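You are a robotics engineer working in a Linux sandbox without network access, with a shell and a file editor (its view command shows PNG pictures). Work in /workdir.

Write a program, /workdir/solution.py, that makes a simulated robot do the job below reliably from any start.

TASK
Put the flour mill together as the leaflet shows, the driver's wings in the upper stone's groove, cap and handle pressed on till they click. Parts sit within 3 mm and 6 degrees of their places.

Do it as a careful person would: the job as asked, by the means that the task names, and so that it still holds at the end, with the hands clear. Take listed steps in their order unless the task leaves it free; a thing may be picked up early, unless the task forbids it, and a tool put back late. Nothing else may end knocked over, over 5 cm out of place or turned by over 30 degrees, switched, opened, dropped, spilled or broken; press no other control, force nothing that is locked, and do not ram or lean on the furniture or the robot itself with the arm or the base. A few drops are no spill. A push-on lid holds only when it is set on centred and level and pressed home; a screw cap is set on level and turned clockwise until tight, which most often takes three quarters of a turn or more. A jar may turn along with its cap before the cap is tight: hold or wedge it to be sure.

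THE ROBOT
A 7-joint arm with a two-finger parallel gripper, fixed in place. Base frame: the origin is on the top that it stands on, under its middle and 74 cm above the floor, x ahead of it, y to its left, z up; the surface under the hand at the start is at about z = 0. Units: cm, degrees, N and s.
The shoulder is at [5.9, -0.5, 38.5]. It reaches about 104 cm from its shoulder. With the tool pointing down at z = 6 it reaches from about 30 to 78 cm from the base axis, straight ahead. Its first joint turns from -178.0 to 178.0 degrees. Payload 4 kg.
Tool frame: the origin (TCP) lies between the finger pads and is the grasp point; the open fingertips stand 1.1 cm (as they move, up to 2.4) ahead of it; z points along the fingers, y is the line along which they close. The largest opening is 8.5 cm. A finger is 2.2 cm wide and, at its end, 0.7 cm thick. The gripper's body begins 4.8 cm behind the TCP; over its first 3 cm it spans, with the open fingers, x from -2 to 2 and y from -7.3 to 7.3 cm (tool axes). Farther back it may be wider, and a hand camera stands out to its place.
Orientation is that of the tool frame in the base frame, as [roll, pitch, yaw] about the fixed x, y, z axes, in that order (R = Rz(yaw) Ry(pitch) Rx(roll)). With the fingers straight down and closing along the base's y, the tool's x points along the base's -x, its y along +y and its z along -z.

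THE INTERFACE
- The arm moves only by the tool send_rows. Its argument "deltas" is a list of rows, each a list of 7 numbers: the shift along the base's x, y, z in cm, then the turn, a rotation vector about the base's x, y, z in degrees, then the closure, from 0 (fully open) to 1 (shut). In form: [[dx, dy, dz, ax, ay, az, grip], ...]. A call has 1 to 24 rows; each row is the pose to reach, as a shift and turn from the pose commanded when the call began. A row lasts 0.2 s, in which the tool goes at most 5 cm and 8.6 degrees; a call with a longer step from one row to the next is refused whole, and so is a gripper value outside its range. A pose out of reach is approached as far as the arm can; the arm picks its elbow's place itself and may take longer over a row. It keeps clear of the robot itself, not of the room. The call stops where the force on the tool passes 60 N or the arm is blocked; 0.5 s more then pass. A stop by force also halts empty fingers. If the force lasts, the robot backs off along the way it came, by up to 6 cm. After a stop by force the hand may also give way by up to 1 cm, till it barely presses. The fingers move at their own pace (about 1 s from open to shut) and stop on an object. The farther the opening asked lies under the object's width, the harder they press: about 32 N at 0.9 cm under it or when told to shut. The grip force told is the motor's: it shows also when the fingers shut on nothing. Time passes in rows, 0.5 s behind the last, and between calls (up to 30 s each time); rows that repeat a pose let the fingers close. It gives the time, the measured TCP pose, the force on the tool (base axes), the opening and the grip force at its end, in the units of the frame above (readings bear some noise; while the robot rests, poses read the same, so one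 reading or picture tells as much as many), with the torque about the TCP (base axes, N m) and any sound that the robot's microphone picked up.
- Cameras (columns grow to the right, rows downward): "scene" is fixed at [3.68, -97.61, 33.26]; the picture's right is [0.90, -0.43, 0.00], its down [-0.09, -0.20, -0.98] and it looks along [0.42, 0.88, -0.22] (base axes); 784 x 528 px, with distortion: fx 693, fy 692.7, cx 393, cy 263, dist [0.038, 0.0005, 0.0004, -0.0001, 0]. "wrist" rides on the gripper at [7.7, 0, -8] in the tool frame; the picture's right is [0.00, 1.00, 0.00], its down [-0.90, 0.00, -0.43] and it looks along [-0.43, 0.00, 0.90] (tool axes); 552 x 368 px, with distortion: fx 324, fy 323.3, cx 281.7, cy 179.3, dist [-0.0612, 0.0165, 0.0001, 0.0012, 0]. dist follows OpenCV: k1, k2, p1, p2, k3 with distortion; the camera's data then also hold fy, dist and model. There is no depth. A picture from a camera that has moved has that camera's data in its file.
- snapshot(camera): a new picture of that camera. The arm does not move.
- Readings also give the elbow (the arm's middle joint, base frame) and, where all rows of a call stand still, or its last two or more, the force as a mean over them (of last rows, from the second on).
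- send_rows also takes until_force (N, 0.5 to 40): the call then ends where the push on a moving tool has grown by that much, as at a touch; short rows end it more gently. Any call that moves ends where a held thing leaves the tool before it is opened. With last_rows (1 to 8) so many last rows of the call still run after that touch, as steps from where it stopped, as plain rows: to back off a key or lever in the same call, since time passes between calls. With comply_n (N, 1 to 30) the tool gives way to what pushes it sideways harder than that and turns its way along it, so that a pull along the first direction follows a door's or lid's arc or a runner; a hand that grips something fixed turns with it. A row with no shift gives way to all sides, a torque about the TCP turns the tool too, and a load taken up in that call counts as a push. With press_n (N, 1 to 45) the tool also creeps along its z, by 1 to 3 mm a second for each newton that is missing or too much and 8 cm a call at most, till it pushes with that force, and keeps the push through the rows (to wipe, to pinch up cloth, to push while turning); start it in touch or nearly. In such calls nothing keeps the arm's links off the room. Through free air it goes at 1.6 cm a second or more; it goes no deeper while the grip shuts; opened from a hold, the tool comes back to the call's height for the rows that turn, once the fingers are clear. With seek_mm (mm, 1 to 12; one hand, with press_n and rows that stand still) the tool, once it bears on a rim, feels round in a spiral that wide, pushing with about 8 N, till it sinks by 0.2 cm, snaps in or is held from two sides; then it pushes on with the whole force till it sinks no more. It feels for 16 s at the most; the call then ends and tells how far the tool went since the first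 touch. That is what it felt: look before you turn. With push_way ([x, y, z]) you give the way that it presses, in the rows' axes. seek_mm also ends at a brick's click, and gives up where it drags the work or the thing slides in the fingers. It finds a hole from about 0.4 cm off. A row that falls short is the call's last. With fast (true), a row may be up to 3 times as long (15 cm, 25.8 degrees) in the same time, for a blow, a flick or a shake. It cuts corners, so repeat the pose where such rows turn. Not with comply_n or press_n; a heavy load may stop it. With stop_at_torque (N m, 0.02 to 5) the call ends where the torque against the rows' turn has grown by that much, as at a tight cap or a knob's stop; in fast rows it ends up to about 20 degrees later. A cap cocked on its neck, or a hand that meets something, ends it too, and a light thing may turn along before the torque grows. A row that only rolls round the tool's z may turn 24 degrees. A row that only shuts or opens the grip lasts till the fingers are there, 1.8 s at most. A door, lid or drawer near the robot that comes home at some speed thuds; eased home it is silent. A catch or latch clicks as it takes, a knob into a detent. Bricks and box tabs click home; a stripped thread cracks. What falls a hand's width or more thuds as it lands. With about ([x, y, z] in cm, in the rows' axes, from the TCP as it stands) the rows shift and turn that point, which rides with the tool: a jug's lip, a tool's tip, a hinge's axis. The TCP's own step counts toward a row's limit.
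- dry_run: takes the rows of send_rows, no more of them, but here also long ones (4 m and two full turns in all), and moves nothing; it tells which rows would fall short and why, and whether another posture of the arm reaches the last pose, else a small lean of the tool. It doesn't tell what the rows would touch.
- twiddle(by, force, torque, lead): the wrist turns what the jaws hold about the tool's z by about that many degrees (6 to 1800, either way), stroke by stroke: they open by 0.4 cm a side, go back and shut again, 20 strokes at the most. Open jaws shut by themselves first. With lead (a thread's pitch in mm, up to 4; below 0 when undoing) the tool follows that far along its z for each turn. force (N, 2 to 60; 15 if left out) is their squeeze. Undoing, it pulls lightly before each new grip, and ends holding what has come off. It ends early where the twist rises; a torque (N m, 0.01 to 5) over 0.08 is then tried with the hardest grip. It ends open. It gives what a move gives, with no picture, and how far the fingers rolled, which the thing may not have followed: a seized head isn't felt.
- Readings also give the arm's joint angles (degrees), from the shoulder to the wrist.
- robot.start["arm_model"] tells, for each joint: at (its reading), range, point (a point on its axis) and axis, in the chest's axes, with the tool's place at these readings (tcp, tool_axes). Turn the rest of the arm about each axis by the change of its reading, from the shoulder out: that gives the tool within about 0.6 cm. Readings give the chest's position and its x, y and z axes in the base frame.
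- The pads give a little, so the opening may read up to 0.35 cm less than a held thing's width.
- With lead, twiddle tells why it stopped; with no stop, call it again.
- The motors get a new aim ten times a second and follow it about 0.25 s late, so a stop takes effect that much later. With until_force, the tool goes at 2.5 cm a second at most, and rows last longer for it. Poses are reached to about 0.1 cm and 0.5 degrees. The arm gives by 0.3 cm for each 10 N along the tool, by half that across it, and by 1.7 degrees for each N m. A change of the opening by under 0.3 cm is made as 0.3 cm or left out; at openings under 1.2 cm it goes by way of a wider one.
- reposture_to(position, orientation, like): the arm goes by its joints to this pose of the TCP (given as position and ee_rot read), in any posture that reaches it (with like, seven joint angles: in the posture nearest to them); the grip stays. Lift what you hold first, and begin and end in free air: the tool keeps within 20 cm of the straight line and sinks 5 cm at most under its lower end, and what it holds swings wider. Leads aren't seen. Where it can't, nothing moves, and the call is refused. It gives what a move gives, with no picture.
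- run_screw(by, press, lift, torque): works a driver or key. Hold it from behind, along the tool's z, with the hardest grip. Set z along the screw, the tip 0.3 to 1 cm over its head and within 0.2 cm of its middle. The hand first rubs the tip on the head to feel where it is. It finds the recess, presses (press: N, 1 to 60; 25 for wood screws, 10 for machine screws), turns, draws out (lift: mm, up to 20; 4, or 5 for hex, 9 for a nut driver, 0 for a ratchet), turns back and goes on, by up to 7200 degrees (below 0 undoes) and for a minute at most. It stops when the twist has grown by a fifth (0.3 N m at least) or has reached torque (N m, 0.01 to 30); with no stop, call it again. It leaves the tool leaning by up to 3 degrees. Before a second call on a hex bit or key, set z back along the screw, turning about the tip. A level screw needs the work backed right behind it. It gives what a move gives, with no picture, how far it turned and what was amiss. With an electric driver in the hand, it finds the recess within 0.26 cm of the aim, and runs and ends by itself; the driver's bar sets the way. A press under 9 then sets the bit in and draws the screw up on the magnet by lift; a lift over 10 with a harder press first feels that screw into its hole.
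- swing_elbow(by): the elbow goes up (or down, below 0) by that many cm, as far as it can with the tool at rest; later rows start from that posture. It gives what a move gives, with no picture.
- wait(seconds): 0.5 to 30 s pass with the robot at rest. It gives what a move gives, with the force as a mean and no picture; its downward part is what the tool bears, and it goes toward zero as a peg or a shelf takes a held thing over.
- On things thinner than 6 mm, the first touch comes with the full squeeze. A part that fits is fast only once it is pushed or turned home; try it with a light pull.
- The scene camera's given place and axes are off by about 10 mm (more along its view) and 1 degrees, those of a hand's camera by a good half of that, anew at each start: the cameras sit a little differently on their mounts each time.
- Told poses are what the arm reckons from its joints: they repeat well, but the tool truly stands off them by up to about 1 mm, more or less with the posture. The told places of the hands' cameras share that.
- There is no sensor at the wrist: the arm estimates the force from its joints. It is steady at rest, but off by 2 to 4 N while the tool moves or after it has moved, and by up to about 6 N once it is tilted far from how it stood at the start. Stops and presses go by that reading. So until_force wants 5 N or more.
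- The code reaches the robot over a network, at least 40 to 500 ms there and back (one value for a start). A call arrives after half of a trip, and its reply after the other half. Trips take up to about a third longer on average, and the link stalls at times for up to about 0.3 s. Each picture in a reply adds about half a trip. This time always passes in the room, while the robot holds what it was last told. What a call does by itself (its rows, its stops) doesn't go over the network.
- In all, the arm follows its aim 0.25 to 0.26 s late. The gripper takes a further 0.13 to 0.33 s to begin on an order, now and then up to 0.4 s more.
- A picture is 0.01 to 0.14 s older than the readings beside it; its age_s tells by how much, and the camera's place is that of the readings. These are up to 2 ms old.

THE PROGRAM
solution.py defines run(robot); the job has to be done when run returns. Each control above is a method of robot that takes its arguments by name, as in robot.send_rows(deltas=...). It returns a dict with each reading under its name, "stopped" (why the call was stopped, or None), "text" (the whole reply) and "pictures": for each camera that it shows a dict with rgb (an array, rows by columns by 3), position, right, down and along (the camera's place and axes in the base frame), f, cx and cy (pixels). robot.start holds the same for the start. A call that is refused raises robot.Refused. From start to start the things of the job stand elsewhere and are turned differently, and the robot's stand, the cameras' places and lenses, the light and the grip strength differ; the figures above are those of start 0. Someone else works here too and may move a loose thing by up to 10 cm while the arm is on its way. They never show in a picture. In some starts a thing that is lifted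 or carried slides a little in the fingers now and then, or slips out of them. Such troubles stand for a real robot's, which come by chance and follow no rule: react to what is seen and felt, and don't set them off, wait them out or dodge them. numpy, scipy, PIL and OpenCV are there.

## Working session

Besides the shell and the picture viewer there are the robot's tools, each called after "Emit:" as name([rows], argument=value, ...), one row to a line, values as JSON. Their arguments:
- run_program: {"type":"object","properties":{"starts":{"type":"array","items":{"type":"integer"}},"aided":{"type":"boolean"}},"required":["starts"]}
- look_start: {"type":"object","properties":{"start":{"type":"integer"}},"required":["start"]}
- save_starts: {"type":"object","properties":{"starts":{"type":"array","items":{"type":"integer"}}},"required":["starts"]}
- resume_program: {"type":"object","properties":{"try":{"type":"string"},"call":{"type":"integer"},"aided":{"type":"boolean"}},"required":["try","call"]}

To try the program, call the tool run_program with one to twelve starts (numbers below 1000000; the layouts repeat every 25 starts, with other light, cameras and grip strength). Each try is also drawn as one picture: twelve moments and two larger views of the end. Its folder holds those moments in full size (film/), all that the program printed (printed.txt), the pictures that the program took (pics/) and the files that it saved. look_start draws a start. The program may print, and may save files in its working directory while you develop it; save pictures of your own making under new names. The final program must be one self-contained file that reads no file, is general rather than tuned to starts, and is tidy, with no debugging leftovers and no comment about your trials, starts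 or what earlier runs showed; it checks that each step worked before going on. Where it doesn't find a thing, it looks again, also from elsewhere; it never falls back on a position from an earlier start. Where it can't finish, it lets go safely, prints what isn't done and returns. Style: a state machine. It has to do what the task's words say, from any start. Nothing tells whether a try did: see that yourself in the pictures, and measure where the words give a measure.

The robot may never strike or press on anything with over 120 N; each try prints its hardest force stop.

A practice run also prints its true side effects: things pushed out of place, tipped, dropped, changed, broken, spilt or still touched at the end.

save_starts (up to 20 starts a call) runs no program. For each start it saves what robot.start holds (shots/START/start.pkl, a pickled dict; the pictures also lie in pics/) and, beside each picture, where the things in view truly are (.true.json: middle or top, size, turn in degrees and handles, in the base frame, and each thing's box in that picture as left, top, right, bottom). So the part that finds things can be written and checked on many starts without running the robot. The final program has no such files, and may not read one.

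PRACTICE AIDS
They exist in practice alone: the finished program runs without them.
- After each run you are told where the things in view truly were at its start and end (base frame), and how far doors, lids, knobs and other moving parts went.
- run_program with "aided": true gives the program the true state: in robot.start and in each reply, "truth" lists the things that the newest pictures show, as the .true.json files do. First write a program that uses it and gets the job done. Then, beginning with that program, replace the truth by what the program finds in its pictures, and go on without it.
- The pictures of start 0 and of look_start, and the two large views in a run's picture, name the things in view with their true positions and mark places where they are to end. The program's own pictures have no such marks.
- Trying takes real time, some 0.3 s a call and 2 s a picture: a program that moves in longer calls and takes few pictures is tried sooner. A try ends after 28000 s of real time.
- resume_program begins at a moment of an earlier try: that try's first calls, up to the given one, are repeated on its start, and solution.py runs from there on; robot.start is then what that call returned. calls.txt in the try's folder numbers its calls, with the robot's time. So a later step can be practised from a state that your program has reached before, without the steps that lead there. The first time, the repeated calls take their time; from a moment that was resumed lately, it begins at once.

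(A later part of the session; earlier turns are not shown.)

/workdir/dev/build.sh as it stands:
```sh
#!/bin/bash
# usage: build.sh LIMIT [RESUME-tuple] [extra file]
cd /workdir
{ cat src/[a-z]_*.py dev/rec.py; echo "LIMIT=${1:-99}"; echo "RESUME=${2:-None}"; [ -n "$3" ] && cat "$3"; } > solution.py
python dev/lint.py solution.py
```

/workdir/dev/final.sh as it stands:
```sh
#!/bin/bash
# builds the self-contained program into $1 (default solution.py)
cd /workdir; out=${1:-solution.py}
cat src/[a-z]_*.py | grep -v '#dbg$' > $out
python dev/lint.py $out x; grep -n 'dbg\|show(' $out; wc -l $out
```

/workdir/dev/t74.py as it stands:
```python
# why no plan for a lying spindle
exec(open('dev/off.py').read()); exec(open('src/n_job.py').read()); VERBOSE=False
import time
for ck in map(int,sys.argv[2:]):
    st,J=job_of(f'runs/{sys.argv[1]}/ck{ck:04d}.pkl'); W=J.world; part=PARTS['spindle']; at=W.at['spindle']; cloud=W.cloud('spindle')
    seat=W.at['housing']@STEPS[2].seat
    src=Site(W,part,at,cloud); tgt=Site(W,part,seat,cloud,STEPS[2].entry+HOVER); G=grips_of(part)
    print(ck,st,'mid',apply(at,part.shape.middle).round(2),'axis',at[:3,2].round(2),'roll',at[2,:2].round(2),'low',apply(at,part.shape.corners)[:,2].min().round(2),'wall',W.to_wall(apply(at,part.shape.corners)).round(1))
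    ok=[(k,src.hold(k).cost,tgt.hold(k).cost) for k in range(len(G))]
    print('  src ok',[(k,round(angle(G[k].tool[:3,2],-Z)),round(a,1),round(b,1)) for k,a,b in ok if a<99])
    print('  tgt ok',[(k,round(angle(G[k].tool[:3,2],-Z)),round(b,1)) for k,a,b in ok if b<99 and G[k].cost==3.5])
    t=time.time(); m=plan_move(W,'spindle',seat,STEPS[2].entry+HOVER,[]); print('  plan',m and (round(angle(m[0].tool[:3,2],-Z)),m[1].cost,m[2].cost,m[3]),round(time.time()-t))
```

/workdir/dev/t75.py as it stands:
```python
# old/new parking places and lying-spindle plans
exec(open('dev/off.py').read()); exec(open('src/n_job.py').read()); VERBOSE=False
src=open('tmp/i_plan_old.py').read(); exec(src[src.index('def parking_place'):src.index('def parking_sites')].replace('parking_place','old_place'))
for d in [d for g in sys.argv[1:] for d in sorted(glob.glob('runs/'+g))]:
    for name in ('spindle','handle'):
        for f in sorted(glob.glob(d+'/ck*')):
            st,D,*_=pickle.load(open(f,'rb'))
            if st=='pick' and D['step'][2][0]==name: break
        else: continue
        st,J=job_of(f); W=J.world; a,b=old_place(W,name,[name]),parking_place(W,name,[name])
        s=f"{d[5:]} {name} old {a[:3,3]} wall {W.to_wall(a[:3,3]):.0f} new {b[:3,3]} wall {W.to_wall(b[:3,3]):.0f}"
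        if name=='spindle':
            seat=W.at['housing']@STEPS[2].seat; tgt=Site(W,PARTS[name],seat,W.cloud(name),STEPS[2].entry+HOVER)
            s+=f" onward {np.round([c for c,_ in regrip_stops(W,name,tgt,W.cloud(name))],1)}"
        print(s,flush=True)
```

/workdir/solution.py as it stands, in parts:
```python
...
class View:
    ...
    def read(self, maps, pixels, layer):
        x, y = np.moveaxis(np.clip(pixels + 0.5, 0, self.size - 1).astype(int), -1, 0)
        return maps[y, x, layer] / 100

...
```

Emit:
run_program(starts=[25,30,32,35,37,142,143,149,123,138,141,144], aided=true)

```text
start 25: the program ran to its end; ended at 1861 s after 728 calls; force stops 0; side effects: none; picture: runs/054_start25/film.png
truly, at the start (base frame, cm): flour mill housing middle [51.8, -12.3, 3.5], turned 39.0 degrees; bed stone middle [39.0, -34.7, 2.1], turned 135.0 degrees; runner stone middle [29.1, -43.5, 2.1], turned 49.0 degrees; wooden hoop middle [15.0, -24.5, 3.4], turned -156.0 degrees; flour drawer middle [31.4, -20.1, 2.9], turned 120.0 degrees; spindle middle [67.5, 19.4, 8.8], turned 45.0 degrees; winged driver middle [70.4, -5.1, 2.2], turned -32.0 degrees; short spring middle [83.7, 9.4, 2.6], turned 114.0 degrees; hopper middle [60.8, 7.8, 3.3], turned 45.0 degrees; bearing bar middle [77.5, -1.9, 1.5], turned -76.0 degrees; mill crank middle [77.8, 9.9, 2.5], turned 45.0 degrees; crank handle middle [87.8, 3.3, 2.1], turned -103.0 degrees; spindle cap middle [74.8, 14.7, 2.0], turned 37.0 degrees; flour mill leaflet middle [34.4, 11.0, 13.3], turned 45.0 degrees; hopper board middle [71.1, 7.4, 1.9], turned 45.0 degrees
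truly, at the end (base frame, cm): flour mill housing middle [51.8, -12.3, 3.5], turned 39.0 degrees; wooden hoop middle [51.1, -11.4, 8.9], turned -84.0 degrees; flour drawer middle [55.3, -16.6, 2.7], turned 39.0 degrees; spindle middle [51.0, -11.4, 11.8], turned 39.0 degrees; short spring middle [51.0, -11.4, 13.8], turned -167.0 degrees; hopper middle [51.0, -11.3, 13.3], turned 100.0 degrees; bearing bar middle [51.1, -11.4, 15.8], turned -141.0 degrees; mill crank middle [54.1, -8.8, 18.1], turned 39.0 degrees; crank handle middle [57.3, -6.2, 19.8], turned -91.0 degrees; spindle cap middle [51.0, -11.3, 19.3], turned -92.0 degrees; millstone board middle [31.3, -33.0, 0.5], turned 43.0 degrees; flour mill leaflet middle [34.4, 11.0, 13.3], turned 45.0 degrees; hopper board middle [71.1, 7.4, 1.9], turned 45.0 degrees
The mill is put together.

start 30: the program ran to its end; ended at 1901 s after 769 calls; force stops 0; side effects: none; picture: runs/054_start30/film.png
truly, at the start (base frame, cm): flour mill housing middle [53.0, 10.9, 3.5], turned 137.0 degrees; bed stone middle [76.9, 6.9, 2.1], turned -51.0 degrees; runner stone middle [90.3, -4.1, 2.1], turned 45.0 degrees; wooden hoop middle [72.1, -19.6, 3.7], turned -131.0 degrees; flour drawer middle [63.7, -7.5, 2.9], turned -51.0 degrees; spindle middle [23.0, 25.1, 8.8], turned 135.0 degrees; winged driver middle [42.8, 25.1, 2.2], turned 135.0 degrees; short spring middle [25.6, 34.5, 2.6], turned -125.0 degrees; hopper middle [34.6, 18.4, 3.3], turned 135.0 degrees; bearing bar middle [46.5, 31.3, 1.9], turned 135.0 degrees; mill crank middle [32.5, 35.4, 2.5], turned 135.0 degrees; crank handle middle [43.7, 40.4, 2.2], turned -178.0 degrees; spindle cap middle [34.4, 41.6, 2.0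], turned -129.0 degrees; flour mill leaflet middle [36.4, -11.3, 13.3], turned 137.0 degrees; hopper board middle [35.0, 28.6, 1.9], turned 135.0 degrees; millstone board middle [72.9, -6.7, 0.5], turned 135.0 degrees
truly, at the end (base frame, cm): flour mill housing middle [53.0, 10.9, 3.5], turned 137.0 degrees; wooden hoop middle [52.2, 10.0, 8.9], turned -86.0 degrees; flour drawer middle [56.8, 14.9, 2.7], turned 137.0 degrees; spindle middle [52.2, 9.9, 11.8], turned 45.0 degrees; short spring middle [52.3, 9.9, 13.8], turned 143.0 degrees; hopper middle [52.2, 10.0, 13.3], turned -119.0 degrees; bearing bar middle [52.2, 9.9, 15.8], turned 137.0 degrees; mill crank middle [49.2, 12.7, 18.1], turned 137.0 degrees; crank handle middle [46.2, 15.5, 19.8], turned -59.0 degrees; spindle cap middle [52.2, 9.9, 19.3], turned -35.0 degrees; hopper board middle [35.0, 28.6, 1.9], turned 135.0 degrees; millstone board middle [72.9, -6.7, 0.5], turned 135.0 degrees; flour mill leaflet middle [36.4, -11.3, 13.3], turned 137.0 degrees
The mill is put together.

start 32: the program ran to its end; ended at 2057 s after 830 calls; force stops 0; side effects: none; picture: runs/054_start32/film.png
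truly, at the start (base frame, cm): flour mill housing middle [53.3, 11.3, 3.5], turned 131.0 degrees; bed stone middle [76.9, 6.6, 2.1], turned 106.0 degrees; runner stone middle [88.1, -2.1, 2.0], turned 138.0 degrees; wooden hoop middle [71.5, -28.5, 3.3], turned 108.0 degrees; flour drawer middle [62.6, -3.1, 2.9], turned -146.0 degrees; spindle middle [23.0, 25.1, 8.8], turned 135.0 degrees; winged driver middle [42.8, 25.1, 2.2], turned 135.0 degrees; short spring middle [28.3, 34.5, 2.6], turned -44.0 degrees; hopper middle [32.4, 20.2, 3.3], turned -56.0 degrees; bearing bar middle [49.4, 32.7, 1.9], turned 138.0 degrees; mill crank middle [37.3, 34.4, 2.5], turned 48.0 degrees; crank handle middle [44.7, 46.0, 1.2], turned -12.0 degrees; spindle cap middle [39.0, 30.1, 2.0], turned 132.0 degrees; flour mill leaflet middle [34.0, -9.1, 13.3], turned 134.0 degrees; millstone board middle [72.5, -8.8, 0.5], turned 135.0 degrees
truly, at the end (base frame, cm): flour mill housing middle [53.3, 11.3, 3.5], turned 131.0 degrees; wooden hoop middle [52.4, 10.4, 8.9], turned 152.0 degrees; flour drawer middle [57.5, 14.8, 2.7], turned 131.0 degrees; spindle middle [52.4, 10.5, 11.8], turned -140.0 degrees; short spring middle [52.4, 10.4, 13.8], turned -29.0 degrees; hopper middle [52.4, 10.4, 13.3], turned 47.0 degrees; bearing bar middle [52.4, 10.4, 15.8], turned -49.0 degrees; mill crank middle [49.7, 13.5, 18.1], turned 131.0 degrees; crank handle middle [47.0, 16.7, 19.8], turned 30.0 degrees; spindle cap middle [52.4, 10.5, 19.3], turned 157.0 degrees; hopper board middle [35.0, 28.6, 1.9], turned 135.0 degrees; millstone board middle [72.5, -8.8, 0.5], turned 135.0 degrees; flour mill leaflet middle [34.0, -9.1, 13.3], turned 134.0 degrees; bakery box left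 front ear middle [50.7, 18.1, -21.9], turned to -0.0 degrees (shut 90.0, open 0.0); bakery box front wall middle [43.7, 25.3, -21.9], turned to 0.0 degrees (shut 90.0, open 0.0)
truly, parts that move: bakery box left outer wall turns from 90 (shut) to 0 (open) degrees: -0 at the start, -0 to -0 on the way, -0 at the end; bakery box right outer wall turns from 90 (shut) to 0 (open) degrees: -0 at the start, -0 to -0 on the way, -0 at the end; bakery box right inner wall turns from 90 (shut) to 0 (open) degrees: -0 at the start, -0 to -0 on the way, -0 at the end; bakery box front wall turns from 90 (shut) to 0 (open) degrees: 0 at the start, 0 to 0 on the way, 0 at the end; bakery box left front ear turns from 90 (shut) to 0 (open) degrees: -0 at the start, -0 to -0 on the way, -0 at the end; bakery box right front ear turns from 90 (shut) to 0 (open) degrees: -0 at the start, -0 to -0 on the way, -0 at the end
Setback with the runner stone: stopped on the way: stopped in row 7: the held thing left the tool; the commanded pose is now the measured one.
The mill is put together.

start 35: the program ran to its end; ended at 1862 s after 740 calls; force stops 0; side effects: none; picture: runs/054_start35/film.png
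truly, at the start (base frame, cm): flour mill housing middle [52.0, -9.3, 3.5], turned 44.0 degrees; bed stone middle [46.3, -30.9, 2.1], turned -158.0 degrees; runner stone middle [35.1, -49.0, 2.0], turned 76.0 degrees; wooden hoop middle [21.2, -28.0, 3.7], turned 22.0 degrees; flour drawer middle [37.1, -22.0, 2.9], turned 106.0 degrees; spindle middle [67.5, 19.4, 8.8], turned 45.0 degrees; winged driver middle [66.3, -3.0, 2.2], turned -129.0 degrees; short spring middle [85.6, 4.7, 2.6], turned -161.0 degrees; hopper middle [60.8, 7.8, 3.3], turned 45.0 degrees; bearing bar middle [73.8, -4.0, 1.9], turned 45.0 degrees; mill crank middle [77.8, 9.9, 2.5], turned 45.0 degrees; crank handle middle [82.2, 8.0, 2.2], turned -65.0 degrees; spindle cap middle [77.8, 15.4, 2.0], turned 30.0 degrees; flour mill leaflet middle [34.9, 11.2, 13.3], turned 47.0 degrees; hopper board middle [71.1, 7.4, 1.9], turned 45.0 degrees
truly, at the end (base frame, cm): flour mill housing middle [52.0, -9.3, 3.5], turned 44.0 degrees; wooden hoop middle [51.2, -8.3, 8.9], turned -54.0 degrees; flour drawer middle [55.8, -13.2, 2.7], turned 44.0 degrees; short spring middle [51.2, -8.4, 13.8], turned -77.0 degrees; hopper middle [51.2, -8.4, 13.3], turned 148.0 degrees; bearing bar middle [51.2, -8.3, 15.8], turned 44.0 degrees; mill crank middle [54.1, -5.6, 18.1], turned 44.0 degrees; crank handle middle [57.1, -2.7, 19.8], turned -87.0 degrees; spindle cap middle [51.2, -8.4, 19.3], turned 53.0 degrees; millstone board middle [34.2, -29.9, 0.5], turned 39.0 degrees; hopper board middle [71.1, 7.4, 1.9], turned 45.0 degrees; flour mill leaflet middle [34.9, 11.2, 13.3], turned 47.0 degrees
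The mill is put together.

start 37: the program ran to its end; ended at 2277 s after 872 calls; force stops 0; side effects: none; picture: runs/054_start37/film.png
truly, at the start (base frame, cm): flour mill housing middle [52.8, 7.0, 3.5], turned 133.0 degrees; bed stone middle [78.3, -3.4, 2.1], turned -91.0 degrees; runner stone middle [88.6, -14.1, 1.9], turned -65.0 degrees; wooden hoop middle [74.9, -26.4, 3.5], turned -32.0 degrees; flour drawer middle [61.4, -11.4, 2.9], turned 108.0 degrees; spindle middle [23.0, 25.1, 8.8], turned 135.0 degrees; winged driver middle [46.3, 22.4, 2.2], turned 29.0 degrees; short spring middle [29.3, 28.6, 2.6], turned 135.0 degrees; hopper middle [34.6, 18.4, 3.3], turned 135.0 degrees; bearing bar middle [48.4, 35.0, 1.9], turned -50.0 degrees; mill crank middle [30.1, 38.1, 2.5], turned 40.0 degrees; crank handle middle [38.7, 43.1, 2.2], turned -61.0 degrees; spindle cap middle [41.1, 32.7, 2.0], turned 109.0 degrees; hopper board middle [35.0, 28.6, 1.9], turned 135.0 degrees; flour mill leaflet middle [36.5, -12.2, 13.3], turned 137.0 degrees
truly, at the end (base frame, cm): flour mill housing middle [52.8, 7.0, 3.5], turned 133.0 degrees; wooden hoop middle [52.0, 6.1, 8.9], turned -35.0 degrees; flour drawer middle [56.8, 10.8, 2.7], turned 133.0 degrees; spindle middle [51.9, 6.2, 11.8], turned 133.0 degrees; short spring middle [52.0, 6.1, 13.8], turned 25.0 degrees; hopper middle [51.9, 6.1, 13.3], turned -153.0 degrees; bearing bar middle [52.0, 6.1, 15.8], turned -47.0 degrees; mill crank middle [49.2, 9.1, 18.1], turned 133.0 degrees; crank handle middle [46.4, 12.2, 19.8], turned -88.0 degrees; spindle cap middle [52.0, 6.2, 19.3], turned 177.0 degrees; hopper board middle [35.0, 28.6, 1.9], turned 135.0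 degrees; millstone board middle [72.2, -9.1, 0.5], turned 134.0 degrees; flour mill leaflet middle [36.5, -12.2, 13.3], turned 137.0 degrees
The mill is put together.

start 142: the program ran to its end; ended at 2105 s after 893 calls; force stops 0; side effects: none; picture: runs/054_start142/film.png
truly, at the start (base frame, cm): flour mill housing middle [53.8, 2.9, 3.5], turned 135.0 degrees; bed stone middle [71.2, -3.6, 2.1], turned -20.0 degrees; runner stone middle [87.5, -15.5, 2.1], turned 138.0 degrees; wooden hoop middle [68.2, -31.5, 3.6], turned -179.0 degrees; flour drawer middle [61.2, -17.0, 2.9], turned -29.0 degrees; spindle middle [23.0, 18.0, 8.8], turned 135.0 degrees; winged driver middle [43.6, 19.3, 2.2], turned 164.0 degrees; short spring middle [38.7, 31.8, 2.6], turned 164.0 degrees; hopper middle [34.7, 7.6, 3.3], turned -128.0 degrees; bearing bar middle [46.5, 24.3, 1.9], turned 135.0 degrees; mill crank middle [30.7, 27.3, 2.5], turned 126.0 degrees; crank handle middle [45.6, 31.4, 2.2], turned 33.0 degrees; spindle cap middle [42.5, 40.3, 1.0], turned -75.0 degrees; hopper board middle [35.0, 21.6, 1.9], turned 135.0 degrees
truly, at the end (base frame, cm): flour mill housing middle [53.8, 2.9, 3.5], turned 135.0 degrees; wooden hoop middle [52.9, 2.1, 8.9], turned -10.0 degrees; flour drawer middle [57.6, 6.8, 2.7], turned 135.0 degrees; spindle middle [52.9, 2.0, 11.8], turned 135.0 degrees; short spring middle [53.0, 2.0, 13.8], turned -151.0 degrees; hopper middle [53.0, 2.0, 13.3], turned 119.0 degrees; bearing bar middle [53.1, 2.1, 15.8], turned 135.0 degrees; mill crank middle [50.1, 4.8, 18.1], turned 135.0 degrees; crank handle middle [47.1, 7.7, 19.8], turned 93.0 degrees; spindle cap middle [53.0, 2.0, 19.3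], turned 167.0 degrees; hopper board middle [35.0, 21.6, 1.9], turned 135.0 degrees; millstone board middle [72.3, -15.0, 0.5], turned 134.0 degrees; flour mill leaflet middle [32.6, -16.8, 13.3], turned 135.0 degrees
The mill is put together.

start 143: the program ran to its end; ended at 2014 s after 860 calls; force stops 0; side effects: none; picture: runs/054_start143/film.png
truly, at the start (base frame, cm): flour mill housing middle [53.4, 10.2, 3.5], turned 127.0 degrees; bed stone middle [75.0, 0.2, 2.1], turned 140.0 degrees; runner stone middle [85.5, -11.5, 2.1], turned -77.0 degrees; wooden hoop middle [75.2, -24.7, 3.7], turned 22.0 degrees; flour drawer middle [69.2, -10.7, 2.9], turned -55.0 degrees; spindle middle [23.0, 25.1, 8.8], turned 135.0 degrees; winged driver middle [52.2, 31.3, 2.2], turned 138.0 degrees; short spring middle [47.7, 39.8, 1.6], turned -74.0 degrees; hopper middle [32.7, 21.1, 3.3], turned -39.0 degrees; bearing bar middle [43.9, 29.8, 1.9], turned -33.0 degrees; mill crank middle [29.1, 36.5, 2.5], turned -25.0 degrees; crank handle middle [39.2, 38.5, 3.3], turned 135.0 degrees; spindle cap middle [42.5, 44.1, 1.0], turned 46.0 degrees; flour mill leaflet middle [35.6, -11.1, 13.3], turned 135.0 degrees; millstone board middle [74.8, -10.8, 0.5], turned 140.0 degrees
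truly, at the end (base frame, cm): flour mill housing middle [53.4, 10.2, 3.5], turned 127.0 degrees; wooden hoop middle [52.4, 9.6, 8.9], turned -93.0 degrees; flour drawer middle [57.8, 13.6, 2.7], turned 127.0 degrees; spindle middle [52.5, 9.5, 11.8], turned 36.0 degrees; short spring middle [52.5, 9.4, 13.8], turned -125.0 degrees; hopper middle [52.4, 9.5, 13.3], turned -74.0 degrees; bearing bar middle [52.4, 9.5, 15.8], turned 128.0 degrees; mill crank middle [50.0, 12.7, 18.1], turned 128.0 degrees; crank handle middle [47.5, 16.0, 19.8], turned 159.0 degrees; spindle cap middle [52.5, 9.5, 19.3], turned 6.0 degrees; millstone board middle [74.8, -10.8, 0.5], turned 140.0 degrees; hopper board middle [35.0, 28.6, 1.9], turned 135.0 degrees; flour mill leaflet middle [35.6, -11.1, 13.3], turned 135.0 degrees
The mill is put together.

start 149: the program ran to its end; ended at 2212 s after 897 calls; force stops 0; side effects: none; picture: runs/054_start149/film.png
truly, at the start (base frame, cm): flour mill housing middle [40.0, 39.7, 3.5], turned -180.0 degrees; bed stone middle [60.0, 49.4, 2.1], turned -174.0 degrees; runner stone middle [81.8, 48.1, 2.0], turned 23.0 degrees; wooden hoop middle [77.0, 33.3, 3.7], turned -87.0 degrees; flour drawer middle [60.4, 35.0, 2.9], turned 44.0 degrees; spindle middle [9.3, 29.2, 8.8], turned 180.0 degrees; winged driver middle [17.8, 42.3, 2.2], turned 159.0 degrees; short spring middle [11.2, 38.3, 2.6], turned 61.0 degrees; hopper middle [22.3, 32.7, 3.3], turned 180.0 degrees; bearing bar middle [26.9, 53.9, 1.4], turned -143.0 degrees; mill crank middle [5.7, 40.3, 2.5], turned 98.0 degrees; crank handle middle [5.0, 56.3, 1.7], turned 47.0 degrees; spindle cap middle [11.9, 48.4, 2.0], turned -137.0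 degrees; flour mill leaflet middle [50.1, 10.6, 13.3], turned 172.0 degrees; millstone board middle [67.8, 41.7, 0.5], turned -174.0 degrees
truly, at the end (base frame, cm): flour mill housing middle [40.0, 39.7, 3.5], turned -180.0 degrees; wooden hoop middle [40.0, 38.5, 8.9], turned -81.0 degrees; flour drawer middle [39.9, 45.2, 2.7], turned -180.0 degrees; spindle middle [40.0, 38.4, 11.8], turned -91.0 degrees; short spring middle [40.1, 38.4, 13.8], turned 125.0 degrees; hopper middle [40.0, 38.5, 13.3], turned -10.0 degrees; bearing bar middle [40.0, 38.4, 15.8], turned -180.0 degrees; mill crank middle [36.0, 38.3, 18.1], turned 179.0 degrees; crank handle middle [31.8, 38.4, 19.8], turned -60.0 degrees; spindle cap middle [40.0, 38.3, 19.3], turned -61.0 degrees; hopper board middle [15.3, 40.2, 1.9], turned 180.0 degrees; millstone board middle [66.3, 40.8, 0.5], turned -172.0 degrees
Setback with the runner stone: the fingers did not close on it.
The mill is put together.

start 123: the program ran to its end; ended at 2020 s after 778 calls; force stops 0; side effects: none; picture: runs/054_start123/film.png
truly, at the start (base frame, cm): flour mill housing middle [53.8, 9.9, 3.5], turned 135.0 degrees; bed stone middle [79.7, 2.3, 2.1], turned 92.0 degrees; runner stone middle [87.1, -12.9, 2.1], turned -12.0 degrees; wooden hoop middle [68.1, -28.3, 3.5], turned 74.0 degrees; flour drawer middle [62.2, -9.3, 2.9], turned 17.0 degrees; spindle middle [23.0, 25.1, 8.8], turned 135.0 degrees; winged driver middle [42.8, 25.1, 2.2], turned 135.0 degrees; short spring middle [24.1, 33.2, 2.6], turned -98.0 degrees; hopper middle [36.8, 16.5, 3.3], turned 41.0 degrees; bearing bar middle [49.8, 28.8, 1.5], turned -14.0 degrees; mill crank middle [32.5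, 35.4, 2.5], turned 135.0 degrees; crank handle middle [45.3, 37.9, 2.2], turned 32.0 degrees; spindle cap middle [32.1, 28.7, 2.0], turned 156.0 degrees; flour mill leaflet middle [36.0, -13.3, 13.3], turned 137.0 degrees; millstone board middle [75.8, -11.5, 0.5], turned 131.0 degrees
truly, at the end (base frame, cm): flour mill housing middle [53.8, 9.9, 3.5], turned 135.0 degrees; wooden hoop middle [53.0, 9.0, 8.9], turned 132.0 degrees; flour drawer middle [57.7, 13.8, 2.7], turned 135.0 degrees; short spring middle [52.9, 9.0, 13.8], turned -158.0 degrees; hopper middle [52.9, 9.0, 13.3], turned -166.0 degrees; bearing bar middle [53.0, 9.0, 15.8], turned -45.0 degrees; mill crank middle [50.0, 11.9, 18.1], turned 135.0 degrees; crank handle middle [47.1, 14.8, 19.8], turned 85.0 degrees; spindle cap middle [52.9, 9.1, 19.3], turned -100.0 degrees; hopper board middle [35.0, 28.6, 1.9], turned 135.0 degrees; flour mill leaflet middle [36.0, -13.3, 13.3], turned 137.0 degrees; millstone board middle [75.8, -11.5, 0.5], turned 131.0 degrees
The mill is put together.

start 138: the program ran to its end; ended at 1868 s after 775 calls; force stops 0; side effects: none; picture: runs/054_start138/film.png
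truly, at the start (base frame, cm): flour mill housing middle [54.6, -6.0, 3.5], turned 47.0 degrees; bed stone middle [46.2, -20.9, 2.1], turned 35.0 degrees; runner stone middle [31.2, -41.6, 2.1], turned 151.0 degrees; wooden hoop middle [20.3, -18.4, 3.7], turned -179.0 degrees; flour drawer middle [35.5, -13.4, 2.9], turned 39.0 degrees; spindle middle [67.5, 26.5, 8.8], turned 45.0 degrees; winged driver middle [65.5, 3.6, 2.2], turned -118.0 degrees; short spring middle [71.1, 20.2, 2.6], turned 45.0 degrees; hopper middle [60.8, 14.8, 3.3], turned 45.0 degrees; bearing bar middle [73.8, 3.0, 1.9], turned 45.0 degrees; mill crank middle [75.6, 16.0, 2.5], turned 50.0 degrees; crank handle middle [86.5, 14.5, 2.2], turned -70.0 degrees; spindle cap middle [82.2, 16.5, 2.0], turned 44.0 degrees; flour mill leaflet middle [31.3, 15.7, 13.3], turned 46.0 degrees
truly, at the end (base frame, cm): flour mill housing middle [54.6, -6.0, 3.5], turned 47.0 degrees; wooden hoop middle [53.7, -5.1, 8.9], turned -160.0 degrees; flour drawer middle [58.6, -9.8, 2.7], turned 47.0 degrees; hopper middle [53.7, -5.2, 13.3], turned 122.0 degrees; bearing bar middle [53.7, -5.2, 15.8], turned 47.0 degrees; mill crank middle [56.4, -2.2, 18.1], turned 45.0 degrees; crank handle middle [59.3, 0.8, 19.8], turned -53.0 degrees; spindle cap middle [53.6, -5.0, 19.3], turned 114.0 degrees; millstone board middle [33.5, -23.0, 0.5], turned 39.0 degrees; hopper board middle [71.1, 14.5, 1.9], turned 45.0 degrees; flour mill leaflet middle [31.3, 15.7, 13.3], turned 46.0 degrees
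The mill is put together.

start 141: the program ran to its end; ended at 2071 s after 856 calls; force stops 0; side effects: none; picture: runs/054_start141/film.png
truly, at the start (base frame, cm): flour mill housing middle [55.0, -14.0, 3.5], turned 42.0 degrees; bed stone middle [43.4, -39.1, 2.1], turned 140.0 degrees; runner stone middle [29.9, -42.2, 2.1], turned -52.0 degrees; wooden hoop middle [13.9, -27.6, 3.5], turned 40.0 degrees; flour drawer middle [29.7, -19.4, 2.9], turned 15.0 degrees; spindle middle [67.5, 19.4, 8.8], turned 45.0 degrees; winged driver middle [69.4, 1.9, 2.2], turned -173.0 degrees; short spring middle [76.2, 16.5, 2.6], turned -96.0 degrees; hopper middle [60.8, 7.8, 3.3], turned 45.0 degrees; bearing bar middle [78.3, -3.8, 1.4], turned -49.0 degrees; mill crank middle [77.8, 9.9, 2.5], turned 45.0 degrees; crank handle middle [79.1, 1.7, 2.2], turned -92.0 degrees; spindle cap middle [87.3, 4.0, 2.0], turned -135.0 degrees; flour mill leaflet middle [34.2, 12.3, 13.3], turned 40.0 degrees; hopper board middle [71.1, 7.4, 1.9], turned 45.0 degrees
truly, at the end (base frame, cm): flour mill housing middle [55.0, -14.0, 3.5], turned 42.0 degrees; wooden hoop middle [54.3, -13.1, 8.9], turned -53.0 degrees; flour drawer middle [58.7, -18.2, 2.7], turned 42.0 degrees; spindle middle [54.2, -13.1, 11.8], turned -49.0 degrees; short spring middle [54.3, -13.1, 13.8], turned 112.0 degrees; hopper middle [54.3, -13.2, 13.3], turned 13.0 degrees; bearing bar middle [54.4, -13.2, 15.8], turned 42.0 degrees; mill crank middle [57.2, -10.5, 18.1], turned 41.0 degrees; crank handle middle [60.3, -7.7, 19.8], turned -82.0 degrees; spindle cap middle [54.2, -13.1, 19.3], turned -105.0 degrees; millstone board middle [31.0, -32.7, 0.5],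 turned 43.0 degrees; hopper board middle [71.1, 7.4, 1.9], turned 45.0 degrees
Setback with the drawer: it has moved.
The mill is put together.

start 144: the program ran to its end; ended at 2355 s after 1034 calls; force stops 0; side effects: none; picture: runs/054_start144/film.png
truly, at the start (base frame, cm): flour mill housing middle [45.9, -7.5, 3.5], turned 46.0 degrees; bed stone middle [40.8, -26.8, 2.1], turned 134.0 degrees; runner stone middle [32.4, -37.5, 2.1], turned -56.0 degrees; wooden hoop middle [12.7, -27.3, 3.7], turned 155.0 degrees; flour drawer middle [26.2, -10.6, 2.9], turned 179.0 degrees; spindle middle [60.5, 26.5, 8.8], turned 45.0 degrees; winged driver middle [60.5, 6.7, 2.2], turned 45.0 degrees; short spring middle [70.7, 7.5, 2.6], turned -27.0 degrees; hopper middle [53.7, 14.8, 3.3], turned 45.0 degrees; bearing bar middle [64.9, -3.0, 1.4], turned -90.0 degrees; mill crank middle [70.7, 17.0, 2.5], turned 45.0 degrees; crank handle middle [67.6, 24.1, 2.2], turned 129.0 degrees; spindle cap middle [78.3, 5.7, 1.4], turned 112.0 degrees; hopper board middle [64.0, 14.5, 1.9], turned 45.0 degrees; flour mill leaflet middle [29.4, 17.8, 13.3], turned 44.0 degrees
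truly, at the end (base frame, cm): flour mill housing middle [45.9, -7.5, 3.5], turned 46.0 degrees; wooden hoop middle [45.1, -6.7, 8.9], turned 38.0 degrees; flour drawer middle [49.8, -11.4, 2.7], turned 46.0 degrees; spindle middle [45.1, -6.6, 11.8], turned -43.0 degrees; short spring middle [45.1, -6.6, 13.8], turned 60.0 degrees; hopper middle [45.1, -6.7, 13.3], turned 31.0 degrees; bearing bar middle [45.1, -6.6, 15.8], turned -134.0 degrees; mill crank middle [47.9, -3.7, 18.1], turned 47.0 degrees; crank handle middle [50.7, -0.7, 19.8], turned -97.0 degrees; spindle cap middle [45.1, -6.7, 19.3], turned 100.0 degrees; millstone board middle [26.8, -23.1, 0.5], turned 45.0 degrees; flour mill leaflet middle [29.4, 17.8, 13.3], turned 44.0 degrees; hopper board middle [64.0, 14.5, 1.9], turned 45.0 degrees
truly, parts that move: bakery box left front ear turns from 90 (shut) to 0 (open) degrees: -0 at the start, -0 to -0 on the way, -0 at the end; bakery box front wall turns from 90 (shut) to 0 (open) degrees: 0 at the start, 0 to 0 on the way, 0 at the end
Setback with the cap: it has moved.
Setback with the cap: it does not go in.
Setback with the cap: the mill may have moved.
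The mill is put together.
```

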